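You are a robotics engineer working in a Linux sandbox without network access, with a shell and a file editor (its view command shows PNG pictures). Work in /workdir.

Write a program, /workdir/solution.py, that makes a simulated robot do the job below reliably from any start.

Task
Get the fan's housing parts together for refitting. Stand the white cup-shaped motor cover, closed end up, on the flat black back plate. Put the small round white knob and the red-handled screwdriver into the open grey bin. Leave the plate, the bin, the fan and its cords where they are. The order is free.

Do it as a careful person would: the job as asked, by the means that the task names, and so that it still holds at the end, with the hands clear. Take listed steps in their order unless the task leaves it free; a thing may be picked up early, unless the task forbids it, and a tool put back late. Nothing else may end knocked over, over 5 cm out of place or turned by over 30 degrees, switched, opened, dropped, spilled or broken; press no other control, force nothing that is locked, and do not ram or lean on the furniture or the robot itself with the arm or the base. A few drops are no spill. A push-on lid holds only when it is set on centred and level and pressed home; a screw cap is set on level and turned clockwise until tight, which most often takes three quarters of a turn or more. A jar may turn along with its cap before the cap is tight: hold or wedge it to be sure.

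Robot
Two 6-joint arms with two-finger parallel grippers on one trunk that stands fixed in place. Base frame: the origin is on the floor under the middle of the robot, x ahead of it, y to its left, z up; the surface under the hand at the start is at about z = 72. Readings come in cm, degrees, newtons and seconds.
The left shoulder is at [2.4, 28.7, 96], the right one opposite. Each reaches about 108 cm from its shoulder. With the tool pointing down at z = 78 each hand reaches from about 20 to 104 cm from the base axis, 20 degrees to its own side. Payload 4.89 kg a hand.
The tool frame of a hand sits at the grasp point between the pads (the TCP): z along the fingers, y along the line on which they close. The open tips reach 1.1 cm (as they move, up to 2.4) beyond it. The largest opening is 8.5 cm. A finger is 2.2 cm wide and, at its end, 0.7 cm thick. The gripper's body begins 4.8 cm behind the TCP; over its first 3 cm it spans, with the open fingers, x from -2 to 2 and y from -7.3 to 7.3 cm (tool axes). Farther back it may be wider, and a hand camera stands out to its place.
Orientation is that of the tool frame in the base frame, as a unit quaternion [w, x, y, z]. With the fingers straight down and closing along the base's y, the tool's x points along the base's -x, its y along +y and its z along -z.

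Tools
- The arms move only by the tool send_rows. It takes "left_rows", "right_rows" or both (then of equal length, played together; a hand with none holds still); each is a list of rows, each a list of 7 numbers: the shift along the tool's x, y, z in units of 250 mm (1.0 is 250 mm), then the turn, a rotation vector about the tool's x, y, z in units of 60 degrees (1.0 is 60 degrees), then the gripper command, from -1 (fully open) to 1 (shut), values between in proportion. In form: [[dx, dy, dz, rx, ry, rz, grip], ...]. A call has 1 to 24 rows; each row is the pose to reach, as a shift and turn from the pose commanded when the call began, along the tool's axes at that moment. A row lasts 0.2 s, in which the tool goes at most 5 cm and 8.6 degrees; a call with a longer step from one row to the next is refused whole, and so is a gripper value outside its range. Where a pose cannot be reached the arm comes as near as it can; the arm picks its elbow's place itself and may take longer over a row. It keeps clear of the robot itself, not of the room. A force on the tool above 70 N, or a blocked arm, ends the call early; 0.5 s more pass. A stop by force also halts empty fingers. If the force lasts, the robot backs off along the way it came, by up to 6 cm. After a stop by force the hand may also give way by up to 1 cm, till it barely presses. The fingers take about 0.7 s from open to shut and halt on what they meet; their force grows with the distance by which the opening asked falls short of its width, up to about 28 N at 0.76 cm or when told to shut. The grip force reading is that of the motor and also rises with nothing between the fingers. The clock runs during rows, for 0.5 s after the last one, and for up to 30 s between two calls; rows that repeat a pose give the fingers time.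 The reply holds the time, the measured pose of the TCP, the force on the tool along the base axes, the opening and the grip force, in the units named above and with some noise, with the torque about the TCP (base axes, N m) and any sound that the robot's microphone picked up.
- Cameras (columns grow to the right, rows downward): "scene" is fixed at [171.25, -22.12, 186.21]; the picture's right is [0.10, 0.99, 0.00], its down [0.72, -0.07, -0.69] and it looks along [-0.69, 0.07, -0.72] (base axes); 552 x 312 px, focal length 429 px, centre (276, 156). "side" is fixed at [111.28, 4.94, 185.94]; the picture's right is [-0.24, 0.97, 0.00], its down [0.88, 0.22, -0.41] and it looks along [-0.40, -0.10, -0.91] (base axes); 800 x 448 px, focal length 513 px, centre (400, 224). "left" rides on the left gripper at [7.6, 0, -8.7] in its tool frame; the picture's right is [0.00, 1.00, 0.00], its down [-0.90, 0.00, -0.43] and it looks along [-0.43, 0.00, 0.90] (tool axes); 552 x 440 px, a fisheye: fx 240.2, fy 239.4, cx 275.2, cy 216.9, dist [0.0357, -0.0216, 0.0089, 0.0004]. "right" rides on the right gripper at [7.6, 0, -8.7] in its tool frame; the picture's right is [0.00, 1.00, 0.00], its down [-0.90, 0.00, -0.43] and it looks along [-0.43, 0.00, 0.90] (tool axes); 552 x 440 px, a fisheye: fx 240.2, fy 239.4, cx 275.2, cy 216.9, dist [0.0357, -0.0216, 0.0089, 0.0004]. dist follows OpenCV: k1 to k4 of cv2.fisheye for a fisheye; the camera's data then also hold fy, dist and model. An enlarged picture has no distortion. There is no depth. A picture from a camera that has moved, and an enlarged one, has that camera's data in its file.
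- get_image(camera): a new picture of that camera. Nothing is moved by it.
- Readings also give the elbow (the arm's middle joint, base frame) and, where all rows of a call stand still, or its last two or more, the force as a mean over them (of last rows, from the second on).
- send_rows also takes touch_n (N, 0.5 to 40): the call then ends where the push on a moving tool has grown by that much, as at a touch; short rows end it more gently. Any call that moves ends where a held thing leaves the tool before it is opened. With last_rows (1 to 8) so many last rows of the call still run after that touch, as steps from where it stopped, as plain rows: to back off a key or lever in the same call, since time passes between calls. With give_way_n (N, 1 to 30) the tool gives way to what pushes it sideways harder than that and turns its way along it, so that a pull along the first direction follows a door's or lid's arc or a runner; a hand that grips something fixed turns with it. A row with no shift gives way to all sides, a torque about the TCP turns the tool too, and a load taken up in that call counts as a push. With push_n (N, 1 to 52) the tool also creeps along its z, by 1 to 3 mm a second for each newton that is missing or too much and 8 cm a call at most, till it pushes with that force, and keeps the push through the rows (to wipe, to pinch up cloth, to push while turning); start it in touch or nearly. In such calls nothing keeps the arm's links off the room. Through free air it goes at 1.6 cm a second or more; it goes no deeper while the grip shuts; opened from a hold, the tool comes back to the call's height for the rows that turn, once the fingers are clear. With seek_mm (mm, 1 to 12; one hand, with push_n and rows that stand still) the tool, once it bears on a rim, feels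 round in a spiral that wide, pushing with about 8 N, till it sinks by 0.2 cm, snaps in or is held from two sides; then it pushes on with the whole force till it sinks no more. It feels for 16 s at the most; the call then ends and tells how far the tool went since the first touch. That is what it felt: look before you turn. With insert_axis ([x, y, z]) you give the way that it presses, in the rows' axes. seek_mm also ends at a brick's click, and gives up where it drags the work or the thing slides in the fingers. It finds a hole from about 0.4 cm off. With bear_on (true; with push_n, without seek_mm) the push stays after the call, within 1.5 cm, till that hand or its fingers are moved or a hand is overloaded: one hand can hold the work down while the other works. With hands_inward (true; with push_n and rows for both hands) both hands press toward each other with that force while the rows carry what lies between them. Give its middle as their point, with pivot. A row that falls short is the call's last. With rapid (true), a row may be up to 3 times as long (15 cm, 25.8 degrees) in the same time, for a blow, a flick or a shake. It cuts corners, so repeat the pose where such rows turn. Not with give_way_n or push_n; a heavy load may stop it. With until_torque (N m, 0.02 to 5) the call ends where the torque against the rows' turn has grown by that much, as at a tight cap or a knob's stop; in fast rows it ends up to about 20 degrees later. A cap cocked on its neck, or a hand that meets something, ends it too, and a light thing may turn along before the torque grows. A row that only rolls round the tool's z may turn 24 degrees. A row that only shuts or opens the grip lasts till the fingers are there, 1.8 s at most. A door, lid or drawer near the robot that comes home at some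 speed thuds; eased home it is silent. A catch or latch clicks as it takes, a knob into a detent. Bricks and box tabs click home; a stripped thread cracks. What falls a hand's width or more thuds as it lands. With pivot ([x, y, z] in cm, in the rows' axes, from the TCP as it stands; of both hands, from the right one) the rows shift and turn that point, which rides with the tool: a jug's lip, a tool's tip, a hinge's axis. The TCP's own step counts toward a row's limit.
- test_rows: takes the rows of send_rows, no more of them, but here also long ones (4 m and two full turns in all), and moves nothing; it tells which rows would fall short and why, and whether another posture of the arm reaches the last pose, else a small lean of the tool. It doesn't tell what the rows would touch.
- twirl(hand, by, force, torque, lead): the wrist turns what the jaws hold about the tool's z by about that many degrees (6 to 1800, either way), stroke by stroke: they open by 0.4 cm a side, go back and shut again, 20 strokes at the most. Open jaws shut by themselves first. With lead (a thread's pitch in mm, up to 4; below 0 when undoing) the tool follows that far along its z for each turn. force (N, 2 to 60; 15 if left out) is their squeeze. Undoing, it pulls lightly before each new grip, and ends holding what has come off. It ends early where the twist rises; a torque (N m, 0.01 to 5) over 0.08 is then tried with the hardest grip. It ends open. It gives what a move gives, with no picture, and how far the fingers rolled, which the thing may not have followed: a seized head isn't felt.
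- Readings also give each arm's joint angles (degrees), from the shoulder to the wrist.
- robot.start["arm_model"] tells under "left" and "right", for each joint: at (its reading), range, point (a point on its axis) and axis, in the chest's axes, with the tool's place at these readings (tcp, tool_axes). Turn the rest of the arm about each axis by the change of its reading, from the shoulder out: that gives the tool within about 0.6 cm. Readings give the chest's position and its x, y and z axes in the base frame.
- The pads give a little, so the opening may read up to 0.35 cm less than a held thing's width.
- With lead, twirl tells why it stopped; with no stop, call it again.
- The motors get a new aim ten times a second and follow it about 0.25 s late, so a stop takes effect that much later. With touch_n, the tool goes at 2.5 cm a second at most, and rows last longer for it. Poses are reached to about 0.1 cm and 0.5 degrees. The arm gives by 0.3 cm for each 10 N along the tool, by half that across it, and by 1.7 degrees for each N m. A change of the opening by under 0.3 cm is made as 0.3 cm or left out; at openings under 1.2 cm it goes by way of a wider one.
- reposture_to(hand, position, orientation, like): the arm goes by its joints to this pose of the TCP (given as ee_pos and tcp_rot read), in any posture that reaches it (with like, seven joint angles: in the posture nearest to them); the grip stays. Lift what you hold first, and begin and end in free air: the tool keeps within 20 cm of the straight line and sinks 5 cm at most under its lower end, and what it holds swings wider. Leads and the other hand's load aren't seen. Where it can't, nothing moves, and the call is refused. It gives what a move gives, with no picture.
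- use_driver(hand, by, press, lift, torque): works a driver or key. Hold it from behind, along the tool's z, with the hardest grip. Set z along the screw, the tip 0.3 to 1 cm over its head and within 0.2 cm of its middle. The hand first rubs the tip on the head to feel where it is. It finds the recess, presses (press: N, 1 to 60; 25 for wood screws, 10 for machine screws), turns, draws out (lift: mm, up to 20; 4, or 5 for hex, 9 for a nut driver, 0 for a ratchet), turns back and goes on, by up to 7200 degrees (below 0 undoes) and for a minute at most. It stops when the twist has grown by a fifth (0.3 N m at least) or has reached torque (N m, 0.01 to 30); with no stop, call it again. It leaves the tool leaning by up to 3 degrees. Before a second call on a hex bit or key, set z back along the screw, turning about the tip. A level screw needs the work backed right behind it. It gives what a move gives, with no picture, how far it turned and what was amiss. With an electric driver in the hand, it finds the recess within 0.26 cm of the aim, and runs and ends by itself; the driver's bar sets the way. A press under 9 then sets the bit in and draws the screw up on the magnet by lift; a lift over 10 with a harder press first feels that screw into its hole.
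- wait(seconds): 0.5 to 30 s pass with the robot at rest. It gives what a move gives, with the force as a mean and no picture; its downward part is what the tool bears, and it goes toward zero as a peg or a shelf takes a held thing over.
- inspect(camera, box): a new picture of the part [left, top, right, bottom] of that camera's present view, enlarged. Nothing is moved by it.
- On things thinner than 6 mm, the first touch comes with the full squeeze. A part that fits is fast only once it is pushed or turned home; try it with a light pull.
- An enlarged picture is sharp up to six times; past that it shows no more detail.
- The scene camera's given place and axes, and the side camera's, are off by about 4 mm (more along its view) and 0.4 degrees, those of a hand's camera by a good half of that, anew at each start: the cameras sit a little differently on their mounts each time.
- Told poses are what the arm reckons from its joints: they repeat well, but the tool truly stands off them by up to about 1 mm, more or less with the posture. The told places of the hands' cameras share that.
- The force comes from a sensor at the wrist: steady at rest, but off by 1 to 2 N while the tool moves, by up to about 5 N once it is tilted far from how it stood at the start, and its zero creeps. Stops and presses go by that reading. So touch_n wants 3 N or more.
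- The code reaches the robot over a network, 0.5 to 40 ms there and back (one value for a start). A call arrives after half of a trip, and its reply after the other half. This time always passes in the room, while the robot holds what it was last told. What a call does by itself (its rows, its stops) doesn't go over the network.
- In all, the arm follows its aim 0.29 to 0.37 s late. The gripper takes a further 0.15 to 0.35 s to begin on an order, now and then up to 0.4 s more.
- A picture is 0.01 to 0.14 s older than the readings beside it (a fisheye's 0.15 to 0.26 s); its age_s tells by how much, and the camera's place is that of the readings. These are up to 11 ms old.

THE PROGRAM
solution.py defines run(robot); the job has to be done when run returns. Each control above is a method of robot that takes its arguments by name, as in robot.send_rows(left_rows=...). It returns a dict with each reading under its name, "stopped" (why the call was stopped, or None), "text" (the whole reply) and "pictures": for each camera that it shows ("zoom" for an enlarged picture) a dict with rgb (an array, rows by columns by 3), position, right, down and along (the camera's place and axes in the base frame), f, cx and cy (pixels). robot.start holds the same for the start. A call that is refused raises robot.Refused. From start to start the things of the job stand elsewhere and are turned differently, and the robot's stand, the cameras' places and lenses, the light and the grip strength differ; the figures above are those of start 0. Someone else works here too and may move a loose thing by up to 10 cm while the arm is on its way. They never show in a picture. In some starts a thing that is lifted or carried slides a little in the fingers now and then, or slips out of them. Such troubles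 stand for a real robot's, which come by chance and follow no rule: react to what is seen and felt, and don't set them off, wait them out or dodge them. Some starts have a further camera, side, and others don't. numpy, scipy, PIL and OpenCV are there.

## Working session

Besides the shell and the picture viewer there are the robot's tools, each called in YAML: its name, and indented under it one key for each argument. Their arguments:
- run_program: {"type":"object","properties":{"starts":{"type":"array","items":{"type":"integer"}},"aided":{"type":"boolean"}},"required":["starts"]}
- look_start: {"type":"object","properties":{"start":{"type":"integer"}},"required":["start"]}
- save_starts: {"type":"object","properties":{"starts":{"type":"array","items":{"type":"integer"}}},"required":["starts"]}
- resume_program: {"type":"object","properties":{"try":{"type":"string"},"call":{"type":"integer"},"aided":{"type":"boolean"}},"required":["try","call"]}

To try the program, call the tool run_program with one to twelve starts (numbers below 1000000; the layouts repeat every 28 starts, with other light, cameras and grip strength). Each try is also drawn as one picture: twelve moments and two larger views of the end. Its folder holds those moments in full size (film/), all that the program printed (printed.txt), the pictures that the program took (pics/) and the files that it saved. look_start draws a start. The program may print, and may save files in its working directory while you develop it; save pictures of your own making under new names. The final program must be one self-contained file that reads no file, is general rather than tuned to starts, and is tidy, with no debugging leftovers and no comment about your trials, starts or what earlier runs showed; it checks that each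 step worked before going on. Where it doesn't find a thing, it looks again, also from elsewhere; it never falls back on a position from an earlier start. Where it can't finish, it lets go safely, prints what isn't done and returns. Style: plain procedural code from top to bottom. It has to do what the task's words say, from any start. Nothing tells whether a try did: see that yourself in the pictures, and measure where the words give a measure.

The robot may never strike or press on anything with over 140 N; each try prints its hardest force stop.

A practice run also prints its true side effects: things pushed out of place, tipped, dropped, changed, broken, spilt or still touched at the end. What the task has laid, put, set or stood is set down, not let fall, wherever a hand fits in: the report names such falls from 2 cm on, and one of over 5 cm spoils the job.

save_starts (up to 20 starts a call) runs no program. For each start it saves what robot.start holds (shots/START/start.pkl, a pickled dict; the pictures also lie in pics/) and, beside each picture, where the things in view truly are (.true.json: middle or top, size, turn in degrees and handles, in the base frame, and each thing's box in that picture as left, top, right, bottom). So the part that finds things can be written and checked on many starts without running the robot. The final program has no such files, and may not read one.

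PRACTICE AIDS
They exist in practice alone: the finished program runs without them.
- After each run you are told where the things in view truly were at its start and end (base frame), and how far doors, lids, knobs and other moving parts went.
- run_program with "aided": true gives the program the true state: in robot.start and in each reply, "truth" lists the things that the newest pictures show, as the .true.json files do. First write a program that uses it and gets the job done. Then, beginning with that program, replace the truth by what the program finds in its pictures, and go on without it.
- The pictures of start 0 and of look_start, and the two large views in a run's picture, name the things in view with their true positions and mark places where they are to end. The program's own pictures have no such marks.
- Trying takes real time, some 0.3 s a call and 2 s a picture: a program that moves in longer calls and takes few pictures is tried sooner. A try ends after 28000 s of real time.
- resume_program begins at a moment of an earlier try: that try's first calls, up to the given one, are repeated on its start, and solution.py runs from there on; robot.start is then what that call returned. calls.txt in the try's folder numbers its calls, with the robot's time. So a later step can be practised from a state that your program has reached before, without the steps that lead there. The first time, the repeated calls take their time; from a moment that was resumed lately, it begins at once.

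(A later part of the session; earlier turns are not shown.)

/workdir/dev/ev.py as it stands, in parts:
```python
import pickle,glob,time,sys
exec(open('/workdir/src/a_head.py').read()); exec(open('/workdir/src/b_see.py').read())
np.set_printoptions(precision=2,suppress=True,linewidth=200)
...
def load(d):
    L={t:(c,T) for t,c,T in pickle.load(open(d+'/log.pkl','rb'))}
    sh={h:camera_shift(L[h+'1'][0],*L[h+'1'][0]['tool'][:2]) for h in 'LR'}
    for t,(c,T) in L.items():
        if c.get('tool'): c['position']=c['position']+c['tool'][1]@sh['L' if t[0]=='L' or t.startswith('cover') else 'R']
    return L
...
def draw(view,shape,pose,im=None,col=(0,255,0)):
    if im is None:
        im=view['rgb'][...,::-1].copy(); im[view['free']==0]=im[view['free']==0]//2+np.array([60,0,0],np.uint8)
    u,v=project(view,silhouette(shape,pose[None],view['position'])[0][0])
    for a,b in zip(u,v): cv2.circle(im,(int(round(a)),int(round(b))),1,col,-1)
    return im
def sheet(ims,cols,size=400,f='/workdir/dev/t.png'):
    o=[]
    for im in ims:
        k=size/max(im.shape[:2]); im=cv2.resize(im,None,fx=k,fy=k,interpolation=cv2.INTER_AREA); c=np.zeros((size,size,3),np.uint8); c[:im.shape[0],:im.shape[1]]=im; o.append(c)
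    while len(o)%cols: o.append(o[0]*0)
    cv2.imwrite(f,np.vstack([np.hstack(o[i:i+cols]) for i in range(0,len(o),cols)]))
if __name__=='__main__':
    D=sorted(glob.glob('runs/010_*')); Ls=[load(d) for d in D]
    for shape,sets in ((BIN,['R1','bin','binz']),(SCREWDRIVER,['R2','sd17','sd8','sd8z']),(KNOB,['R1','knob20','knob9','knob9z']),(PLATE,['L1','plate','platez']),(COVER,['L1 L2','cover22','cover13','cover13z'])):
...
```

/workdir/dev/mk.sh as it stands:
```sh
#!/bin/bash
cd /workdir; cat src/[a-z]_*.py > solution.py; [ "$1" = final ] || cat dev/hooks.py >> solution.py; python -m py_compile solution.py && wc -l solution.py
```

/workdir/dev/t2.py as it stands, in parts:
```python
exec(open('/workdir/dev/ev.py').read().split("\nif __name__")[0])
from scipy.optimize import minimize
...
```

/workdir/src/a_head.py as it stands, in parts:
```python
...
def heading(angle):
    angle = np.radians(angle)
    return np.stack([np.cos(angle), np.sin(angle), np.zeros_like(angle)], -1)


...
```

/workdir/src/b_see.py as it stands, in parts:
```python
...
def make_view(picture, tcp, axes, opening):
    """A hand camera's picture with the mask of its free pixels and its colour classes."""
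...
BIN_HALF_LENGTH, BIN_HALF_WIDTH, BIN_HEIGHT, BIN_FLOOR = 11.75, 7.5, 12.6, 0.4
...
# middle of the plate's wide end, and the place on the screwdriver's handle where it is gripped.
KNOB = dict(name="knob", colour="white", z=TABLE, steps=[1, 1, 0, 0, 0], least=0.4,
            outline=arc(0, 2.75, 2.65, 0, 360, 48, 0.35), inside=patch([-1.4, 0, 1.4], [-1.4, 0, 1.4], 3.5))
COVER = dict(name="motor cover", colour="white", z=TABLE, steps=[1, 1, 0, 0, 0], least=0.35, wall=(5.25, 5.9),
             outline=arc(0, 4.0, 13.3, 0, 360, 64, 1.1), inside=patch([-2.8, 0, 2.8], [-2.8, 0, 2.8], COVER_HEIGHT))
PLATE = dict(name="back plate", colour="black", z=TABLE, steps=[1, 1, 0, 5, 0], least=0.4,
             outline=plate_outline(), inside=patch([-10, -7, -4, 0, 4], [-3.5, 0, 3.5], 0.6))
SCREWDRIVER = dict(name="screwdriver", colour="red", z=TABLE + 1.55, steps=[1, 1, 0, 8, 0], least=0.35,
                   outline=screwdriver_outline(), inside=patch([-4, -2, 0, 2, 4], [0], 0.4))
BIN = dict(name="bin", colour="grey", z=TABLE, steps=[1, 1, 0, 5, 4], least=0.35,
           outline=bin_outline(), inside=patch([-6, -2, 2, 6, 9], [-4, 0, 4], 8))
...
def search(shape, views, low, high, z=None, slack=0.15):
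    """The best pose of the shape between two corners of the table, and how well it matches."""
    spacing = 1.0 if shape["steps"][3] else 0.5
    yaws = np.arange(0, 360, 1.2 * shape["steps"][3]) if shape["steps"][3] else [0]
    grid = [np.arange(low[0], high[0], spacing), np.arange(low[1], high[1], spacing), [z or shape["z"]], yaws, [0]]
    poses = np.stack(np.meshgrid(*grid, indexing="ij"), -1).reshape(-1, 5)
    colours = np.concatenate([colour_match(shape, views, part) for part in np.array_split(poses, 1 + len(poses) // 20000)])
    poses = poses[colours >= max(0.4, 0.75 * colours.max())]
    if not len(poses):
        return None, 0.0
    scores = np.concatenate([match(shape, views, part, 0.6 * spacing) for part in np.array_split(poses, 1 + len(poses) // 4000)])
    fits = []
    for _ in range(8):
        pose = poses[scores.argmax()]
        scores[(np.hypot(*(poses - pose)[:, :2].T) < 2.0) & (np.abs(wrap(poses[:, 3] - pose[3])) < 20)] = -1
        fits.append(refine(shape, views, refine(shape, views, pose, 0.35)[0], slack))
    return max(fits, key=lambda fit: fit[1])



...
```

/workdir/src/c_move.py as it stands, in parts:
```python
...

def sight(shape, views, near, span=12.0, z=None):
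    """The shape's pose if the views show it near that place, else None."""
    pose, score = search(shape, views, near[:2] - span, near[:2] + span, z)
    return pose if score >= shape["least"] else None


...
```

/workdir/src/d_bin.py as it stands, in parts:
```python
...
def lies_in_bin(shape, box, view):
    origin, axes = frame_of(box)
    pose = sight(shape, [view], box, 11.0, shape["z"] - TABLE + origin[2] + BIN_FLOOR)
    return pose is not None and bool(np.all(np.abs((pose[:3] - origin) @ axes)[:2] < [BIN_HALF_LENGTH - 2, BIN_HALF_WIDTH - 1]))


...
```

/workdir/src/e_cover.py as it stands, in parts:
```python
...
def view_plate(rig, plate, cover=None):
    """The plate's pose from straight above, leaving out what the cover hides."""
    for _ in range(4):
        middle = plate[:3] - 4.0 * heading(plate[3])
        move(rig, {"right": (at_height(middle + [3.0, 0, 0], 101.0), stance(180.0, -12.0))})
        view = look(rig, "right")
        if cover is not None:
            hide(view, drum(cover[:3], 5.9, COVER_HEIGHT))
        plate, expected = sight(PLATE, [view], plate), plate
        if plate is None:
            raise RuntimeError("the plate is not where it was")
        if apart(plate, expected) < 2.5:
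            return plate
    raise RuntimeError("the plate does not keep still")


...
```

View /workdir/runs/011_start28/film.png

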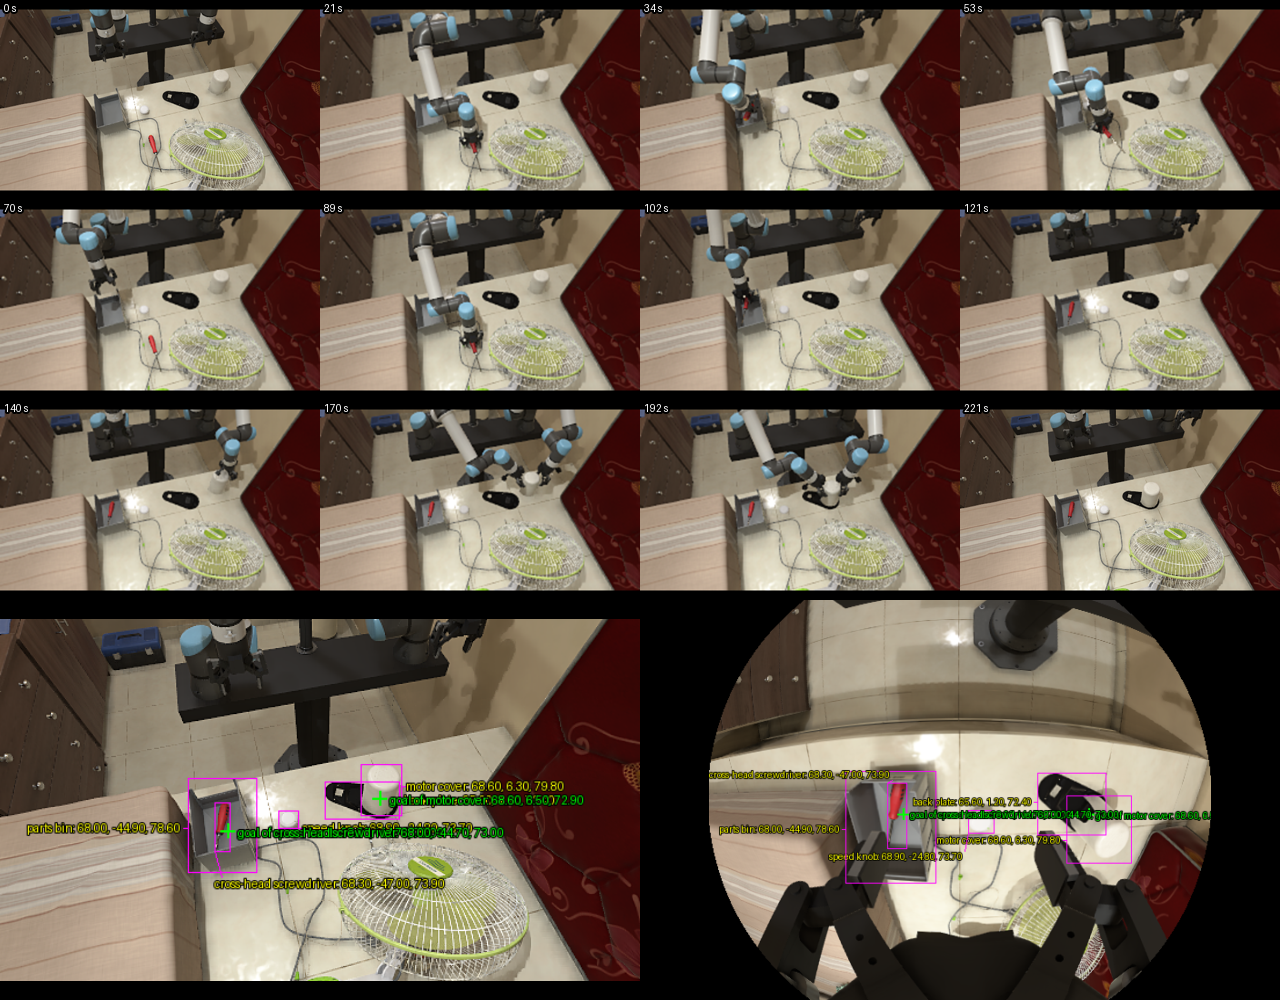

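```bash
cd /workdir && cat > dev/fits.py <<'E'
# usage: fits.py rundir id id ...   draws logged fits
import sys
exec(open('/workdir/dev/ev.py').read().split("\nif __name__")[0])
SH={s['name']:s for s in (KNOB,COVER,PLATE,SCREWDRIVER,BIN)}
def rd(d): return pickle.load(open(d+'/log.pkl','rb'))[1]
def VV(L,n): c=L[n][2]; return make_view(c,*c['tool'])
if __name__=='__main__':
    ims=[]
    for a in sys.argv[1:]:
        if not a.isdigit(): L=rd(glob.glob('/workdir/runs/'+a)[0]); continue
        e=L[int(a)]
        for n in e[2]:
            v=VV(L,n); im=v['rgb'][...,::-1].copy()
            if e[7] is not None: im=draw(v,SH[e[1]],e[7],im)
            if e[3] is not None: im=draw(v,SH[e[1]],e[3],im,(0,0,255))
            cv2.putText(im,f'{a} {e[1]} {e[4]:.2f}',(3,14),0,0.5,(0,255,255),1); ims.append(im)
    W=min(3,len(ims))
    while len(ims)%W: ims.append(ims[0]*0)
    cv2.imwrite('/workdir/dev/t.png',np.vstack([np.hstack(ims[i:i+W]) for i in range(0,len(ims),W)]))
E
python dev/fits.py 011_start28 6 23 72 90 107 140
```

```text
(no output)
```

View /workdir/dev/t.png

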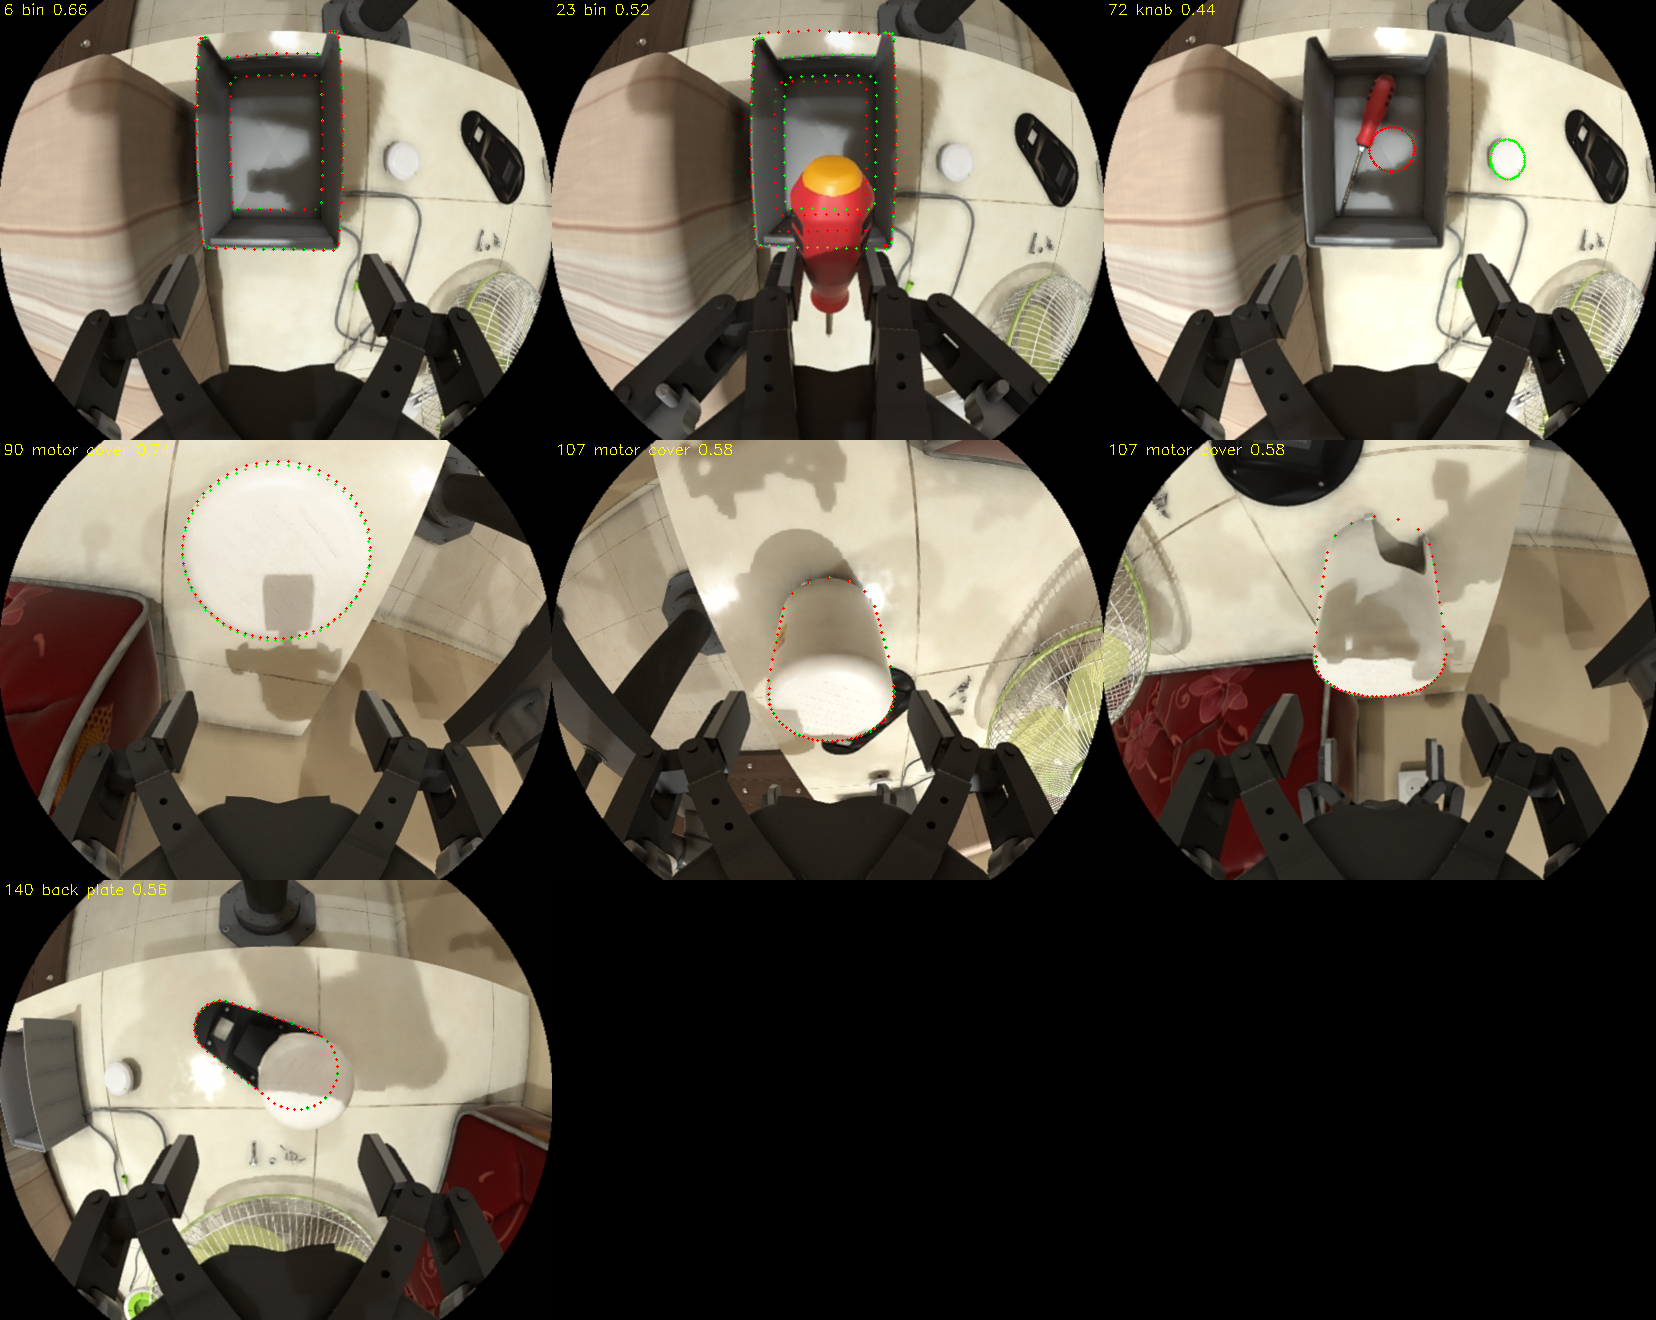

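```bash
cd /workdir && python - <<'E'
import re
def sub(f,a,b):
    s=open(f).read(); assert a in s,(f,a); open(f,'w').write(s.replace(a,b))
sub('src/b_see.py','''    yaws = np.arange(0, 360, 1.2 * shape["steps"][3]) if shape["steps"][3] else [0]
''','')
sub('src/b_see.py','[z or shape["z"]], yaws, [0]]','[z or shape["z"]], shape["yaws"], [0]]')
sub('src/b_see.py','steps=[1, 1, 0, 0, 0], least','yaws=[0], steps=[1, 1, 0, 0, 0], least')
sub('src/b_see.py','steps=[1, 1, 0, 5, 0]','yaws=range(0, 360, 6), steps=[1, 1, 0, 5, 0]')
sub('src/b_see.py','steps=[1, 1, 0, 8, 0]','yaws=range(0, 360, 9), steps=[1, 1, 0, 8, 0]')
sub('src/b_see.py','steps=[1, 1, 0, 5, 4]','yaws=range(-84, 90, 6), steps=[1, 1, 0, 5, 4]')
sub('src/c_move.py','''def sight(shape, views, near, span=12.0, z=None):''','''def sight(shape, views, near, span=12.0, z=None, least=None):''')
sub('src/c_move.py','''score >= shape["least"]''','''score >= (least or shape["least"])''')
sub('src/d_bin.py','''origin[2] + BIN_FLOOR)''','''origin[2] + BIN_FLOOR, 0.55)''')
sub('src/e_cover.py','''plate[:3] - 4.0 * heading(plate[3])''','''plate[:3] - 6.0 * heading(plate[3])''')
sub('src/e_cover.py','''middle + [3.0, 0, 0]''','''middle + [5.0, 0, 0]''')
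E
dev/mk.sh
```

```text
796 solution.py
```

run_program:
  starts: [29,30,33,34,39,40]
  aided: true

```text
start 29: the program ran to its end; ended at 232 s after 132 calls; force stops 1, the hardest at 82 N; side effects: none; picture: runs/012_start29/film.png
truly, at the start (base frame, cm): motor cover middle [63.6, 34.6, 79.3], turned 5.0 degrees; back plate middle [53.3, 8.0, 72.4], turned -71.0 degrees; speed knob middle [59.4, -18.8, 73.7], turned -111.0 degrees; parts bin middle [62.4, -40.1, 78.7], turned -89.0 degrees; cross-head screwdriver middle [92.5, -19.4, 73.3], turned 93.0 degrees; front guard middle [99.3, 7.9, 93.0], turned 18.0 degrees
truly, at the end (base frame, cm): motor cover middle [47.6, 5.9, 79.8], turned 3.0 degrees; back plate middle [53.3, 8.1, 72.4], turned -71.0 degrees; speed knob middle [61.0, -36.3, 74.3], turned -96.0 degrees; parts bin middle [62.8, -39.9, 78.5], turned -87.0 degrees; cross-head screwdriver middle [63.2, -42.1, 73.9], turned 72.0 degrees
truly, parts that move: fan base turns from -8 (shut) to 25 (open) degrees: 0 at the start, 0 to 0 on the way, 0 at the end; fan rotor turns from 0 (shut) to 360 (open) degrees: 0 at the start, 0 to 0 on the way, 0 at the end; swivel neck turns from -40 (shut) to 40 (open) degrees: -24.6 at the start, -24.6 to -24.6 on the way, -24.6 at the end
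knob: the knob is not where it was
knob: the knob is not where it was
knob: stopped in row 5 (right hand): the force on the tool passed its limit at 82 N (the readings are from after the stop); the commanded pose is now the measured one
Not done: knob

start 30: the program crashed; ended at 97 s after 50 calls; force stops 0; side effects: none; picture: runs/012_start30/film.png
truly, at the start (base frame, cm): motor cover middle [64.0, 55.9, 79.3], turned -116.0 degrees; back plate middle [65.4, 14.7, 72.4], turned -154.0 degrees; speed knob middle [60.3, -7.7, 73.7], turned -143.0 degrees; parts bin middle [72.4, -30.1, 78.7], turned -89.0 degrees; cross-head screwdriver middle [102.5, -9.4, 73.3], turned 93.0 degrees
truly, at the end (base frame, cm): motor cover middle [64.0, 55.9, 79.3], turned -116.0 degrees; back plate middle [65.4, 14.7, 72.4], turned -154.0 degrees; speed knob middle [60.3, -7.7, 73.7], turned -143.0 degrees; parts bin middle [72.5, -30.0, 78.6], turned -89.0 degrees; cross-head screwdriver middle [103.0, -9.6, 73.3], turned 92.0 degrees; mains cord middle [100.2, -12.7, 73.1]; swing cord toggle middle [96.1, -15.0, 72.5], turned -98.0 degrees; speed pull cord middle [113.7, -11.6, 73.8]; swing pull cord middle [115.7, -15.9, 75.0]; fan base middle [125.8, -9.3, 85.4], turned to 0.1 degrees (shut -8.0, open 25.0); fan plug middle [115.6, 4.3, 72.9], turned -19.0 degrees; speed cord toggle middle [119.0, -17.1, 72.5], turned 79.0 degrees; speed switch middle [126.9, -12.8, 86.2], turned to -0.0 degrees (shut 0.0, open 360.0); front guard middle [109.3, 17.9, 93.0], turned 18.0 degrees; fan rotor middle [111.5, 17.8, 89.9], turned to 0.0 degrees (shut 0.0, open 360.0); pivot bolt middle [88.3, 13.9, 72.5], turned -93.0 degrees
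truly, parts that move: clamp screw turns from 0 (shut) to 1440 (open) degrees: 720 at the start, 720 to 720 on the way, 720 at the end; fan base turns from -8 (shut) to 25 (open) degrees: 0 at the start, 0 to 0.1 on the way, 0.1 at the end; fan rotor turns from 0 (shut) to 360 (open) degrees: 0 at the start, 0 to 0 on the way, 0 at the end; swivel neck turns from -40 (shut) to 40 (open) degrees: -24.6 at the start, -24.6 to -24.5 on the way, -24.5 at the end; speed switch turns from 0 (shut) to 360 (open) degrees: -0 at the start, -0 to -0 on the way, -0 at the end
screwdriver: the screwdriver met something on its way into the bin
screwdriver: the bin is not where it was
Traceback (most recent call last):
  File "solution.py", line 587, in bring_to_bin
    rig["bin"] = view_bin(rig, rig["bin"])[0]
                 ~~~~~~~~^^^^^^^^^^^^^^^^^
  File "solution.py", line 474, in view_bin
    raise RuntimeError("the bin is not where it was")
RuntimeError: the bin is not where it was

During handling of the above exception, another exception occurred:

Traceback (most recent call last):
  File "solution.py", line 795, in run
    try: _run(robot)
         ~~~~^^^^^^^
  File "solution.py", line 746, in run
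    undone = [shape["name"] for shape in (SCREWDRIVER, KNOB) if not bring_to_bin(rig, shape)]
                                                                    ~~~~~~~~~~~~^^^^^^^^^^^^
  File "solution.py", line 591, in bring_to_bin
    back_out(rig)
    ~~~~~~~~^^^^^
  File "solution.py", line 572, in back_out
    rise(rig, "right", CLEAR_HEIGHT)
    ~~~~^^^^^^^^^^^^^^^^^^^^^^^^^^^^
  File "solution.py", line 401, in rise
    move(rig, {hand: (at_height(place, z), axes)}, step=2.5)
    ~~~~^^^^^^^^^^^^^^^^^^^^^^^^^^^^^^^^^^^^^^^^^^^^^^^^^^^^
  File "solution.py", line 381, in move
    raise RuntimeError(f"the {hand} hand fell short of its goal")
RuntimeError: the right hand fell short of its goal

start 33: the program ran to its end; ended at 250 s after 144 calls; force stops 0; side effects: none; picture: runs/012_start33/film.png
truly, at the start (base frame, cm): motor cover middle [48.3, 18.6, 79.3], turned -12.0 degrees; back plate middle [50.9, -4.1, 72.4], turned -82.0 degrees; speed knob middle [47.1, -30.9, 73.7], turned -155.0 degrees; parts bin middle [57.4, -45.1, 78.7], turned -89.0 degrees; cross-head screwdriver middle [87.5, -24.4, 73.3], turned 93.0 degrees
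truly, at the end (base frame, cm): motor cover middle [44.8, -5.4, 79.8], turned -9.0 degrees; back plate middle [50.9, -4.1, 72.4], turned -82.0 degrees; speed knob middle [47.9, -23.6, 73.7], turned -160.0 degrees; parts bin middle [57.4, -45.0, 78.6], turned -89.0 degrees; cross-head screwdriver middle [57.5, -48.2, 73.8], turned 73.0 degrees
truly, parts that move: fan base turns from -8 (shut) to 25 (open) degrees: 0 at the start, 0 to 0 on the way, 0 at the end; fan rotor turns from 0 (shut) to 360 (open) degrees: 0 at the start, 0 to 0 on the way, 0 at the end; swivel neck turns from -40 (shut) to 40 (open) degrees: -24.6 at the start, -24.6 to -24.6 on the way, -24.6 at the end
knob: the knob is not in the fingers
knob: the knob is not in the fingers
knob: the knob is not in the fingers
knob: the knob is not in the fingers
Not done: knob

start 34: the program ran to its end; ended at 334 s after 190 calls; force stops 0; side effects: none; picture: runs/012_start34/film.png
truly, at the start (base frame, cm): motor cover middle [70.2, 28.7, 79.3], turned -59.0 degrees; back plate middle [64.6, 6.8, 72.4], turned 80.0 degrees; speed knob middle [69.6, -22.5, 73.7], turned -80.0 degrees; parts bin middle [67.4, -35.1, 78.7], turned -89.0 degrees; cross-head screwdriver middle [97.5, -14.4, 73.3], turned 93.0 degrees
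truly, at the end (base frame, cm): motor cover middle [70.4, 5.6, 79.8], turned -59.0 degrees; back plate middle [64.6, 6.8, 72.4], turned 80.0 degrees; speed knob middle [65.9, -32.1, 74.3], turned -76.0 degrees; parts bin middle [67.3, -34.8, 78.6], turned -89.0 degrees; cross-head screwdriver middle [67.5, -37.2, 74.0], turned 71.0 degrees
truly, parts that move: clamp screw turns from 0 (shut) to 1440 (open) degrees: 720 at the start, 720 to 720 on the way, 720 at the end; fan rotor turns from 0 (shut) to 360 (open) degrees: 0 at the start, 0 to 0 on the way, 0 at the end; fan base turns from -8 (shut) to 25 (open) degrees: 0 at the start, 0 to 0.1 on the way, 0.1 at the end; swivel neck turns from -40 (shut) to 40 (open) degrees: -24.6 at the start, -24.6 to -24.6 on the way, -24.6 at the end
knob: the knob is not where it was
knob: the knob is not where it was
knob: the knob is not where it was
motor cover: the right hand fell short of its goal
motor cover: the back plate is nowhere in sight
motor cover: the cover is not where it was
motor cover: the cover is not where it was
Not done: knob, motor cover

start 39: the program ran to its end; ended at 230 s after 129 calls; force stops 0; side effects: none; picture: runs/012_start39/film.png
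truly, at the start (base frame, cm): motor cover middle [53.7, 49.6, 79.3], turned -99.0 degrees; back plate middle [64.3, 18.9, 72.4], turned -14.0 degrees; speed knob middle [53.8, -4.5, 73.7], turned -16.0 degrees; parts bin middle [62.4, -30.1, 78.7], turned -89.0 degrees; cross-head screwdriver middle [92.5, -9.4, 73.3], turned 93.0 degrees; front guard middle [99.3, 17.9, 93.0], turned 18.0 degrees; pivot bolt middle [78.3, 13.9, 72.5], turned -93.0 degrees; fan rotor middle [101.5, 17.8, 89.9], turned to 0.0 degrees (shut 0.0, open 360.0)
truly, at the end (base frame, cm): motor cover middle [53.7, 49.6, 79.3], turned -99.0 degrees; back plate middle [64.3, 18.9, 72.4], turned -14.0 degrees; speed knob middle [60.6, -26.1, 74.3], turned 0.0 degrees; parts bin middle [62.4, -29.8, 78.6], turned -89.0 degrees; cross-head screwdriver middle [62.7, -32.0, 74.0], turned 72.0 degrees
truly, parts that move: fan rotor turns from 0 (shut) to 360 (open) degrees: 0 at the start, 0 to 0 on the way, 0 at the end; fan base turns from -8 (shut) to 25 (open) degrees: 0 at the start, 0 to 0 on the way, 0 at the end; swivel neck turns from -40 (shut) to 40 (open) degrees: -24.6 at the start, -24.6 to -24.6 on the way, -24.6 at the end; speed switch turns from 0 (shut) to 360 (open) degrees: -0 at the start, -0 to -0 on the way, -0 at the end
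screwdriver: the bin does not keep still
knob: the knob is not where it was
knob: the knob is not where it was
knob: the knob is not where it was
motor cover: the right hand fell short of its goal
motor cover: the right hand fell short of its goal
motor cover: the right hand fell short of its goal
motor cover: the right hand fell short of its goal
Not done: knob, motor cover

start 40: the program ran to its end; ended at 276 s after 156 calls; force stops 0; side effects: tool bin was pushed out of place; screwdriver was dropped, not set down; cross-head screwdriver was let fall 6 cm into its place; picture: runs/012_start40/film.png
truly, at the start (base frame, cm): motor cover middle [48.6, 35.5, 79.3], turned -144.0 degrees; back plate middle [49.4, 8.5, 72.4], turned 166.0 degrees; speed knob middle [47.1, -15.7, 73.7], turned -29.0 degrees; parts bin middle [57.4, -30.1, 78.7], turned -89.0 degrees; cross-head screwdriver middle [87.5, -9.4, 73.3], turned 93.0 degrees
truly, at the end (base frame, cm): motor cover middle [50.9, 14.1, 79.8], turned -141.0 degrees; back plate middle [49.4, 8.5, 72.4], turned 166.0 degrees; speed knob middle [57.6, -7.7, 73.7], turned 67.0 degrees; parts bin middle [89.4, -20.3, 78.2], turned 0.0 degrees; cross-head screwdriver middle [80.8, -10.2, 75.3], turned -177.0 degrees
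truly, parts that move: fan base turns from -8 (shut) to 25 (open) degrees: 0 at the start, 0 to 0.2 on the way, 0.2 at the end; fan rotor turns from 0 (shut) to 360 (open) degrees: 0 at the start, 0 to 0 on the way, 0 at the end; swivel neck turns from -40 (shut) to 40 (open) degrees: -24.6 at the start, -24.6 to -24.5 on the way, -24.5 at the end; clamp screw turns from 0 (shut) to 1440 (open) degrees: 720 at the start, 720 to 720 on the way, 720 at the end; speed pull slides from 0 (shut) to 12 (open) mm: -0 at the start, -0 to -0 on the way, -0 at the end; swing pull slides from 0 (shut) to 12 (open) mm: -0 at the start, -0 to -0 on the way, -0 at the end; speed switch turns from 0 (shut) to 360 (open) degrees: -0 at the start, -0 to -0 on the way, -0 at the end
screwdriver: the screwdriver met something on its way into the bin
screwdriver: the bin is not where it was
screwdriver: the fingers met something on the way to the screwdriver
screwdriver: the right hand fell short of its goal
knob: the right hand fell short of its goal
knob: stopped in row 6 (right hand): the held thing left the tool; the commanded pose is now the measured one
knob: the right hand fell short of its goal
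knob: the knob is not in the fingers
knob: the right hand fell short of its goal
Not done: screwdriver, knob
```

```bash
cd /workdir; sed -i 's/; the commanded pose.*//' runs/012_*/trace.txt; head -75 runs/012_start40/trace.txt | cut -c1-170; echo; sed -n 14,60p runs/012_start30/trace.txt | cut -c1-170
```

```text
1.6 run/park L[48.0 30.0 112.0] F[-0.4 -0.1 -0.6] w8.53 
3.1 bring_to_bin/find R[52.0 -26.0 112.0] F[0.3 -0.4 0.2] w8.53 
      see#3 bin [57.5 -30.0 72.0 0.9 2.7] score 0.69 err [0.09 -0.34 0.00 -0.06 -0.85] 1.0s
5.9 bring_to_bin/view_bin R[65.5 -29.9 99.0] F[0.0 0.7 0.3] w8.53 
      see#6 bin [57.5 -29.6 72.0 0.9 4.4] score 0.62 err [0.05 0.15 0.00 -0.12 0.85] 0.5s
      see#7 screwdriver None score 0.00 0.0s
8.4 bring_to_bin/find R[52.0 -26.1 112.0] F[0.6 -0.4 -0.5] w8.53 
      see#10 screwdriver [82.7 -9.7 73.5 2.5 0.0] score 0.75 err [0.17 -0.08 0.00 -0.50 -3.00] 0.2s
12.1 pick_up/home_in R[77.7 -10.0 90.8] F[0.4 0.1 -0.6] w5.26 
      see#13 screwdriver [82.7 -9.6 73.5 2.8 0.0] score 0.68 err [0.14 0.05 0.00 -0.20 -3.00] 0.2s
14.0 pick_up/home_in R[80.4 -9.8 81.2] F[0.2 -0.2 0.1] w5.26 
      see#16 screwdriver [82.6 -9.6 73.5 2.8 0.0] score 0.61 err [0.07 0.05 0.00 -0.20 -3.00] 0.2s
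17.9 bring_to_bin/pick_up R[82.3 -9.5 74.5] F[0.2 -0.1 0.6] w5.26 
19.8 pick_up/set_opening R[82.3 -9.6 74.6] F[-0.2 -0.4 2.4] w3.13 
21.5 bring_to_bin/pick_up R[81.2 -9.7 78.2] F[0.7 0.1 -0.9] w3.13 
23.8 bring_to_bin/pick_up R[77.6 -9.9 90.8] F[0.8 -0.1 -1.0] w3.13 
26.1 bring_to_bin/view_bin R[65.4 -29.4 99.0] F[0.0 -0.1 -0.6] w3.13 
      see#23 bin [53.9 -29.6 72.0 0.9 4.1] score 0.44 err [-3.54 0.10 0.00 -0.12 0.50] 0.4s
27.6 bring_to_bin/view_bin R[61.9 -29.5 99.0] F[0.8 0.6 -0.9] w3.13 
      see#26 bin [55.9 -30.8 72.0 0.9 -2.5] score 0.35 err [-1.49 -1.09 0.00 -0.12 -6.10] 0.3s
30.1 bring_to_bin/set_in_bin R[49.6 -30.8 89.8] F[0.2 0.3 -1.3] w3.13 
33.6 bring_to_bin/set_in_bin R[49.6 -31.0 83.2] F[0.4 -0.5 -0.5] w3.13 
35.5 bring_to_bin/set_in_bin R[51.0 -31.1 81.2] F[0.1 -0.6 -0.8] w3.13 
36.9 bring_to_bin/set_in_bin R[51.0 -31.2 80.1] F[-0.1 -1.4 -0.7] w3.13 stopped in row 2 (right hand): the force on the tool changed by as much as was asked
38.8 bring_to_bin/back_out R[49.6 -30.8 89.7] F[-0.4 -0.1 -1.9] w2.99 
42.5 bring_to_bin/back_out R[82.4 -9.7 91.5] F[-0.8 -1.2 -0.7] w2.99 
44.1 bring_to_bin/back_out R[82.3 -9.7 89.7] F[-0.3 -0.7 -1.4] w2.99 stopped in row 3 (right hand): the force on the tool changed by as much as was asked
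45.8 back_out/set_opening R[82.4 -9.7 89.8] F[0.3 -0.1 0.0] w4.46 
47.1 back_out/rise R[82.3 -9.7 94.0] F[0.3 0.1 -0.6] w4.46 
49.6 bring_to_bin/view_bin R[63.9 -30.7 99.0] F[-0.5 -0.7 0.0] w8.5 
      see#38 bin [53.1 -29.2 72.0 -0.4 -1.5] score 0.18 err [-36.27 -9.29 0.00 -90.44 -5.15] 0.3s
51.2 back_out/set_opening R[63.9 -30.7 99.0] F[-0.2 -0.9 0.2] w8.5 
53.1 bring_to_bin/find R[51.9 -26.0 112.0] F[1.0 0.1 0.3] w8.5 
      see#42 bin [87.4 -19.5 72.0 -89.1 -3.5] score 0.47 err [-2.05 0.46 0.00 -179.12 -7.10] 0.9s
57.5 bring_to_bin/view_bin R[87.5 -27.3 98.8] F[0.2 0.5 0.4] w8.5 
      see#45 bin [89.5 -19.9 72.0 89.7 0.0] score 0.62 err [0.09 -0.03 0.00 -0.31 -3.60] 0.4s
      see#46 screwdriver None score 0.00 0.0s
61.5 bring_to_bin/find R[52.0 -26.2 112.0] F[0.8 0.4 -0.2] w8.5 
      see#49 screwdriver [81.2 -14.5 73.5 74.1 0.0] score 0.59 err [-0.07 0.61 -2.20 -19.90 12.00] 0.2s
65.0 pick_up/home_in R[79.8 -19.1 90.8] F[0.3 0.1 0.4] w5.15 
      see#52 screwdriver [80.8 -14.8 73.5 85.3 0.0] score 0.55 err [-0.41 0.26 -2.20 -8.70 12.00] 0.1s
66.5 pick_up/home_in R[80.4 -19.8 90.9] F[0.5 0.5 0.3] w5.15 
      see#55 screwdriver [80.6 -13.0 73.5 85.9 0.0] score 0.52 err [-0.62 2.09 -2.20 -8.10 12.00] 0.1s
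68.4 pick_up/home_in R[80.5 -15.2 81.2] F[0.1 0.4 0.4] w5.15 
      see#58 screwdriver [80.8 -12.1 73.5 86.1 0.0] score 0.50 err [-0.45 2.96 -2.20 -7.90 12.00] 0.2s
69.7 pick_up/home_in R[80.6 -14.4 81.3] F[0.7 0.2 -0.5] w5.15 
      see#61 screwdriver [80.5 -14.9 73.5 88.8 0.0] score 0.51 err [-0.74 0.19 -2.20 -5.20 12.00] 0.2s
71.0 pick_up/home_in R[80.5 -17.1 81.2] F[0.3 0.6 0.7] w5.15 
      see#64 screwdriver [80.5 -14.9 73.5 88.8 0.0] score 0.44 err [-0.74 0.19 -2.20 -5.20 12.00] 0.2s
72.7 bring_to_bin/pick_up R[80.5 -16.8 80.3] F[0.4 1.3 0.7] w5.15 stopped in row 2 (right hand): the force on the tool changed by as much as was asked
74.4 back_out/set_opening R[80.5 -16.8 80.3] F[0.5 1.3 0.4] w6.48 
76.5 bring_to_bin/back_out R[80.4 -19.9 90.9] F[0.8 -0.2 0.2] w6.48 
77.8 back_out/rise R[80.4 -19.9 94.0] F[0.6 0.6 0.3] w6.48 
79.7 bring_to_bin/view_bin R[88.2 -13.0 98.3] F[-0.7 -0.4 0.0] w8.53 
81.0 back_out/set_opening R[88.2 -13.0 98.3] F[-0.6 -0.3 0.1] w8.53 
84.6 bring_to_bin/find R[52.0 -26.1 112.0] F[0.4 -0.1 0.0] w8.53 
      see#73 bin [87.0 -19.5 72.0 -89.4 -3.8] score 0.48 err [-2.39 0.42 0.00 -179.38 -7.45] 0.9s
89.0 bring_to_bin/view_bin R[87.0 -27.5 98.9] F[0.7 0.5 0.4] w8.53 
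      see#76 bin [89.4 -20.0 72.0 89.5 0.3] score 0.63 err [-0.04 -0.07 0.00 -0.50 -3.30] 0.4s
      see#77 screwdriver None score 0.00 0.0s
94.3 bring_to_bin/view_bin R[88.9 -15.6 98.9] F[-0.2 -0.1 -0.2] w8.53 
95.4 bring_to_bin/view_bin R[88.9 -15.1 99.0] F[-0.6 -0.2 0.3] w8.53 
96.7 back_out/set_opening R[88.9 -15.1 99.0] F[-0.7 -0.3 0.2] w8.53 
99.9 bring_to_bin/find R[52.0 -25.9 111.9] F[0.7 0.1 -0.3] w8.53 
      see#83 bin [87.1 -19.6 72.0 -89.6 -3.7] score 0.49 err [-2.27 0.34 0.00 -179.56 -7.30] 0.8s
104.3 bring_to_bin/view_bin R[87.2 -27.4 99.0] F[0.4 0.0 0.6] w8.53 
      see#86 bin [89.4 -20.0 72.0 89.5 0.1] score 0.63 err [-0.01 -0.06 0.00 -0.50 -3.45] 0.4s
      see#87 knob [94.0 -27.3 72.4 0.0 0.0] score 0.29 err [46.90 -11.65 0.42 0.00 0.00] 0.1s
108.2 bring_to_bin/find R[52.0 -26.0 111.9] F[-0.1 0.2 0.1] w8.53 
      see#90 knob [47.0 -15.7 72.0 0.0 0.0] score 0.69 err [-0.10 -0.01 0.00 0.00 0.00] 0.2s
111.8 pick_up/home_in R[47.0 -15.6 92.2] F[0.6 0.0 0.3] w8.53 
      see#93 knob [47.1 -15.6 72.0 0.0 0.0] score 0.77 err [-0.01 0.06 0.00 0.00 0.00] 0.1s
113.7 pick_up/home_in R[47.1 -15.6 82.2] F[0.0 -0.4 0.7] w8.53 
      see#96 knob [47.2 -15.6 72.0 0.0 0.0] score 0.78 err [0.07 0.14 0.00 0.00 0.00] 0.1s
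117.5 bring_to_bin/pick_up R[47.1 -15.6 75.2] F[0.3 0.1 0.5] w8.53 

21.6 pick_up/set_opening R[97.3 -9.7 74.6] F[0.7 -0.3 3.0] w3.13 
23.2 bring_to_bin/pick_up R[96.3 -9.7 78.2] F[0.4 0.1 -1.4] w3.13 
25.2 bring_to_bin/pick_up R[92.6 -9.8 90.9] F[0.4 -0.4 -0.2] w3.13 
27.4 bring_to_bin/view_bin R[80.5 -29.5 99.0] F[-0.9 0.9 -1.1] w3.13 
      see#23 bin [68.6 -30.9 72.0 0.7 -3.1] score 0.41 err [-3.77 -1.21 0.00 -0.31 -6.70] 0.4s
29.0 bring_to_bin/view_bin R[76.6 -30.8 99.0] F[0.1 1.1 -1.4] w3.13 
      see#26 bin [69.6 -29.5 72.0 0.9 5.0] score 0.36 err [-2.83 0.21 0.00 -0.12 1.40] 0.3s
31.4 bring_to_bin/set_in_bin R[63.3 -31.8 90.0] F[0.5 0.4 -0.5] w3.13 
34.9 bring_to_bin/set_in_bin R[63.4 -31.1 83.3] F[0.1 -0.4 -0.1] w3.13 
36.6 bring_to_bin/set_in_bin R[64.6 -31.0 81.4] F[0.6 0.3 -0.1] w3.13 
37.7 bring_to_bin/set_in_bin R[64.7 -31.0 81.1] F[0.6 0.3 0.1] w3.13 stopped in row 1 (right hand): the force on the tool changed by as much as was asked
39.5 bring_to_bin/back_out R[63.2 -31.8 89.9] F[-0.4 0.6 -1.1] w3.13 
43.3 bring_to_bin/back_out R[97.3 -9.5 91.6] F[0.3 0.5 -0.4] w3.13 
51.1 bring_to_bin/back_out R[97.4 -9.6 74.6] F[0.2 0.0 0.7] w3.13 stopped in row 19 (right hand): the force on the tool changed by as much as was asked
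52.8 back_out/set_opening R[97.4 -9.6 74.6] F[0.8 -0.1 0.1] w4.62 
55.3 back_out/rise R[97.3 -9.8 93.9] F[0.8 0.1 -0.3] w4.62 
57.9 bring_to_bin/view_bin R[77.7 -29.3 99.1] F[-0.5 0.6 -1.1] w8.53 
      see#38 bin [72.5 -29.6 72.0 0.9 3.5] score 0.65 err [-0.01 -0.03 0.00 -0.12 -0.10] 0.6s
59.4 bring_to_bin/view_bin R[80.5 -29.5 98.9] F[-0.6 0.3 -0.3] w8.53 
      see#41 bin [72.4 -29.6 72.0 0.7 3.9] score 0.61 err [-0.05 0.01 0.00 -0.31 0.25] 0.4s
      see#42 screwdriver None score 0.00 0.0s
62.3 bring_to_bin/find R[52.0 -26.0 112.1] F[-0.4 0.4 -0.6] w8.53 
      see#45 screwdriver [98.0 -9.9 73.5 1.1 0.0] score 0.77 err [0.03 -0.10 0.00 -0.90 -3.00] 0.2s
66.8 pick_up/home_in R[93.0 -10.2 90.6] F[0.0 0.1 0.4] w5.24 
      see#48 screwdriver [98.0 -9.7 73.5 1.4 0.0] score 0.67 err [0.03 0.07 0.00 -0.60 -3.00] 0.1s
68.6 pick_up/home_in R[95.9 -9.8 81.2] F[0.1 -0.3 1.0] w5.24 
      see#51 screwdriver [98.0 -9.7 73.5 1.7 0.0] score 0.58 err [-0.05 0.04 0.00 -0.30 -3.00] 0.2s
72.4 bring_to_bin/pick_up R[97.7 -9.8 74.6] F[0.3 0.1 0.2] w5.24 
74.2 pick_up/set_opening R[97.7 -9.8 74.6] F[0.7 0.1 0.1] w3.13 
75.9 bring_to_bin/pick_up R[96.6 -9.7 78.4] F[0.9 0.1 -0.4] w3.13 
77.9 bring_to_bin/pick_up R[93.0 -9.9 90.8] F[0.2 0.4 -0.7] w3.13 
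80.2 bring_to_bin/view_bin R[80.5 -29.6 99.1] F[-1.1 1.2 -0.8] w3.13 
      see#58 bin [68.6 -30.8 72.0 0.7 -2.8] score 0.44 err [-3.88 -1.19 0.00 -0.31 -6.45] 0.4s
81.9 bring_to_bin/view_bin R[76.6 -30.6 99.0] F[-1.0 0.7 -1.6] w3.13 
      see#61 bin [69.7 -26.3 72.0 -0.1 12.3] score 0.32 err [-2.79 3.33 0.00 -1.06 8.75] 0.4s
85.5 bring_to_bin/back_out R[97.7 -9.8 91.5] F[0.7 0.4 -0.2] w3.13 
93.2 bring_to_bin/back_out R[97.7 -9.8 74.6] F[-0.9 -0.2 1.3] w3.13 stopped in row 19 (right hand): the force on the tool changed by as much as was asked
95.0 back_out/set_opening R[97.7 -9.8 74.6] F[0.0 0.1 0.5] w4.62 
97.3 back_out/rise R[97.6 -9.9 91.8] F[0.0 0.0 0.5] w4.62 
```

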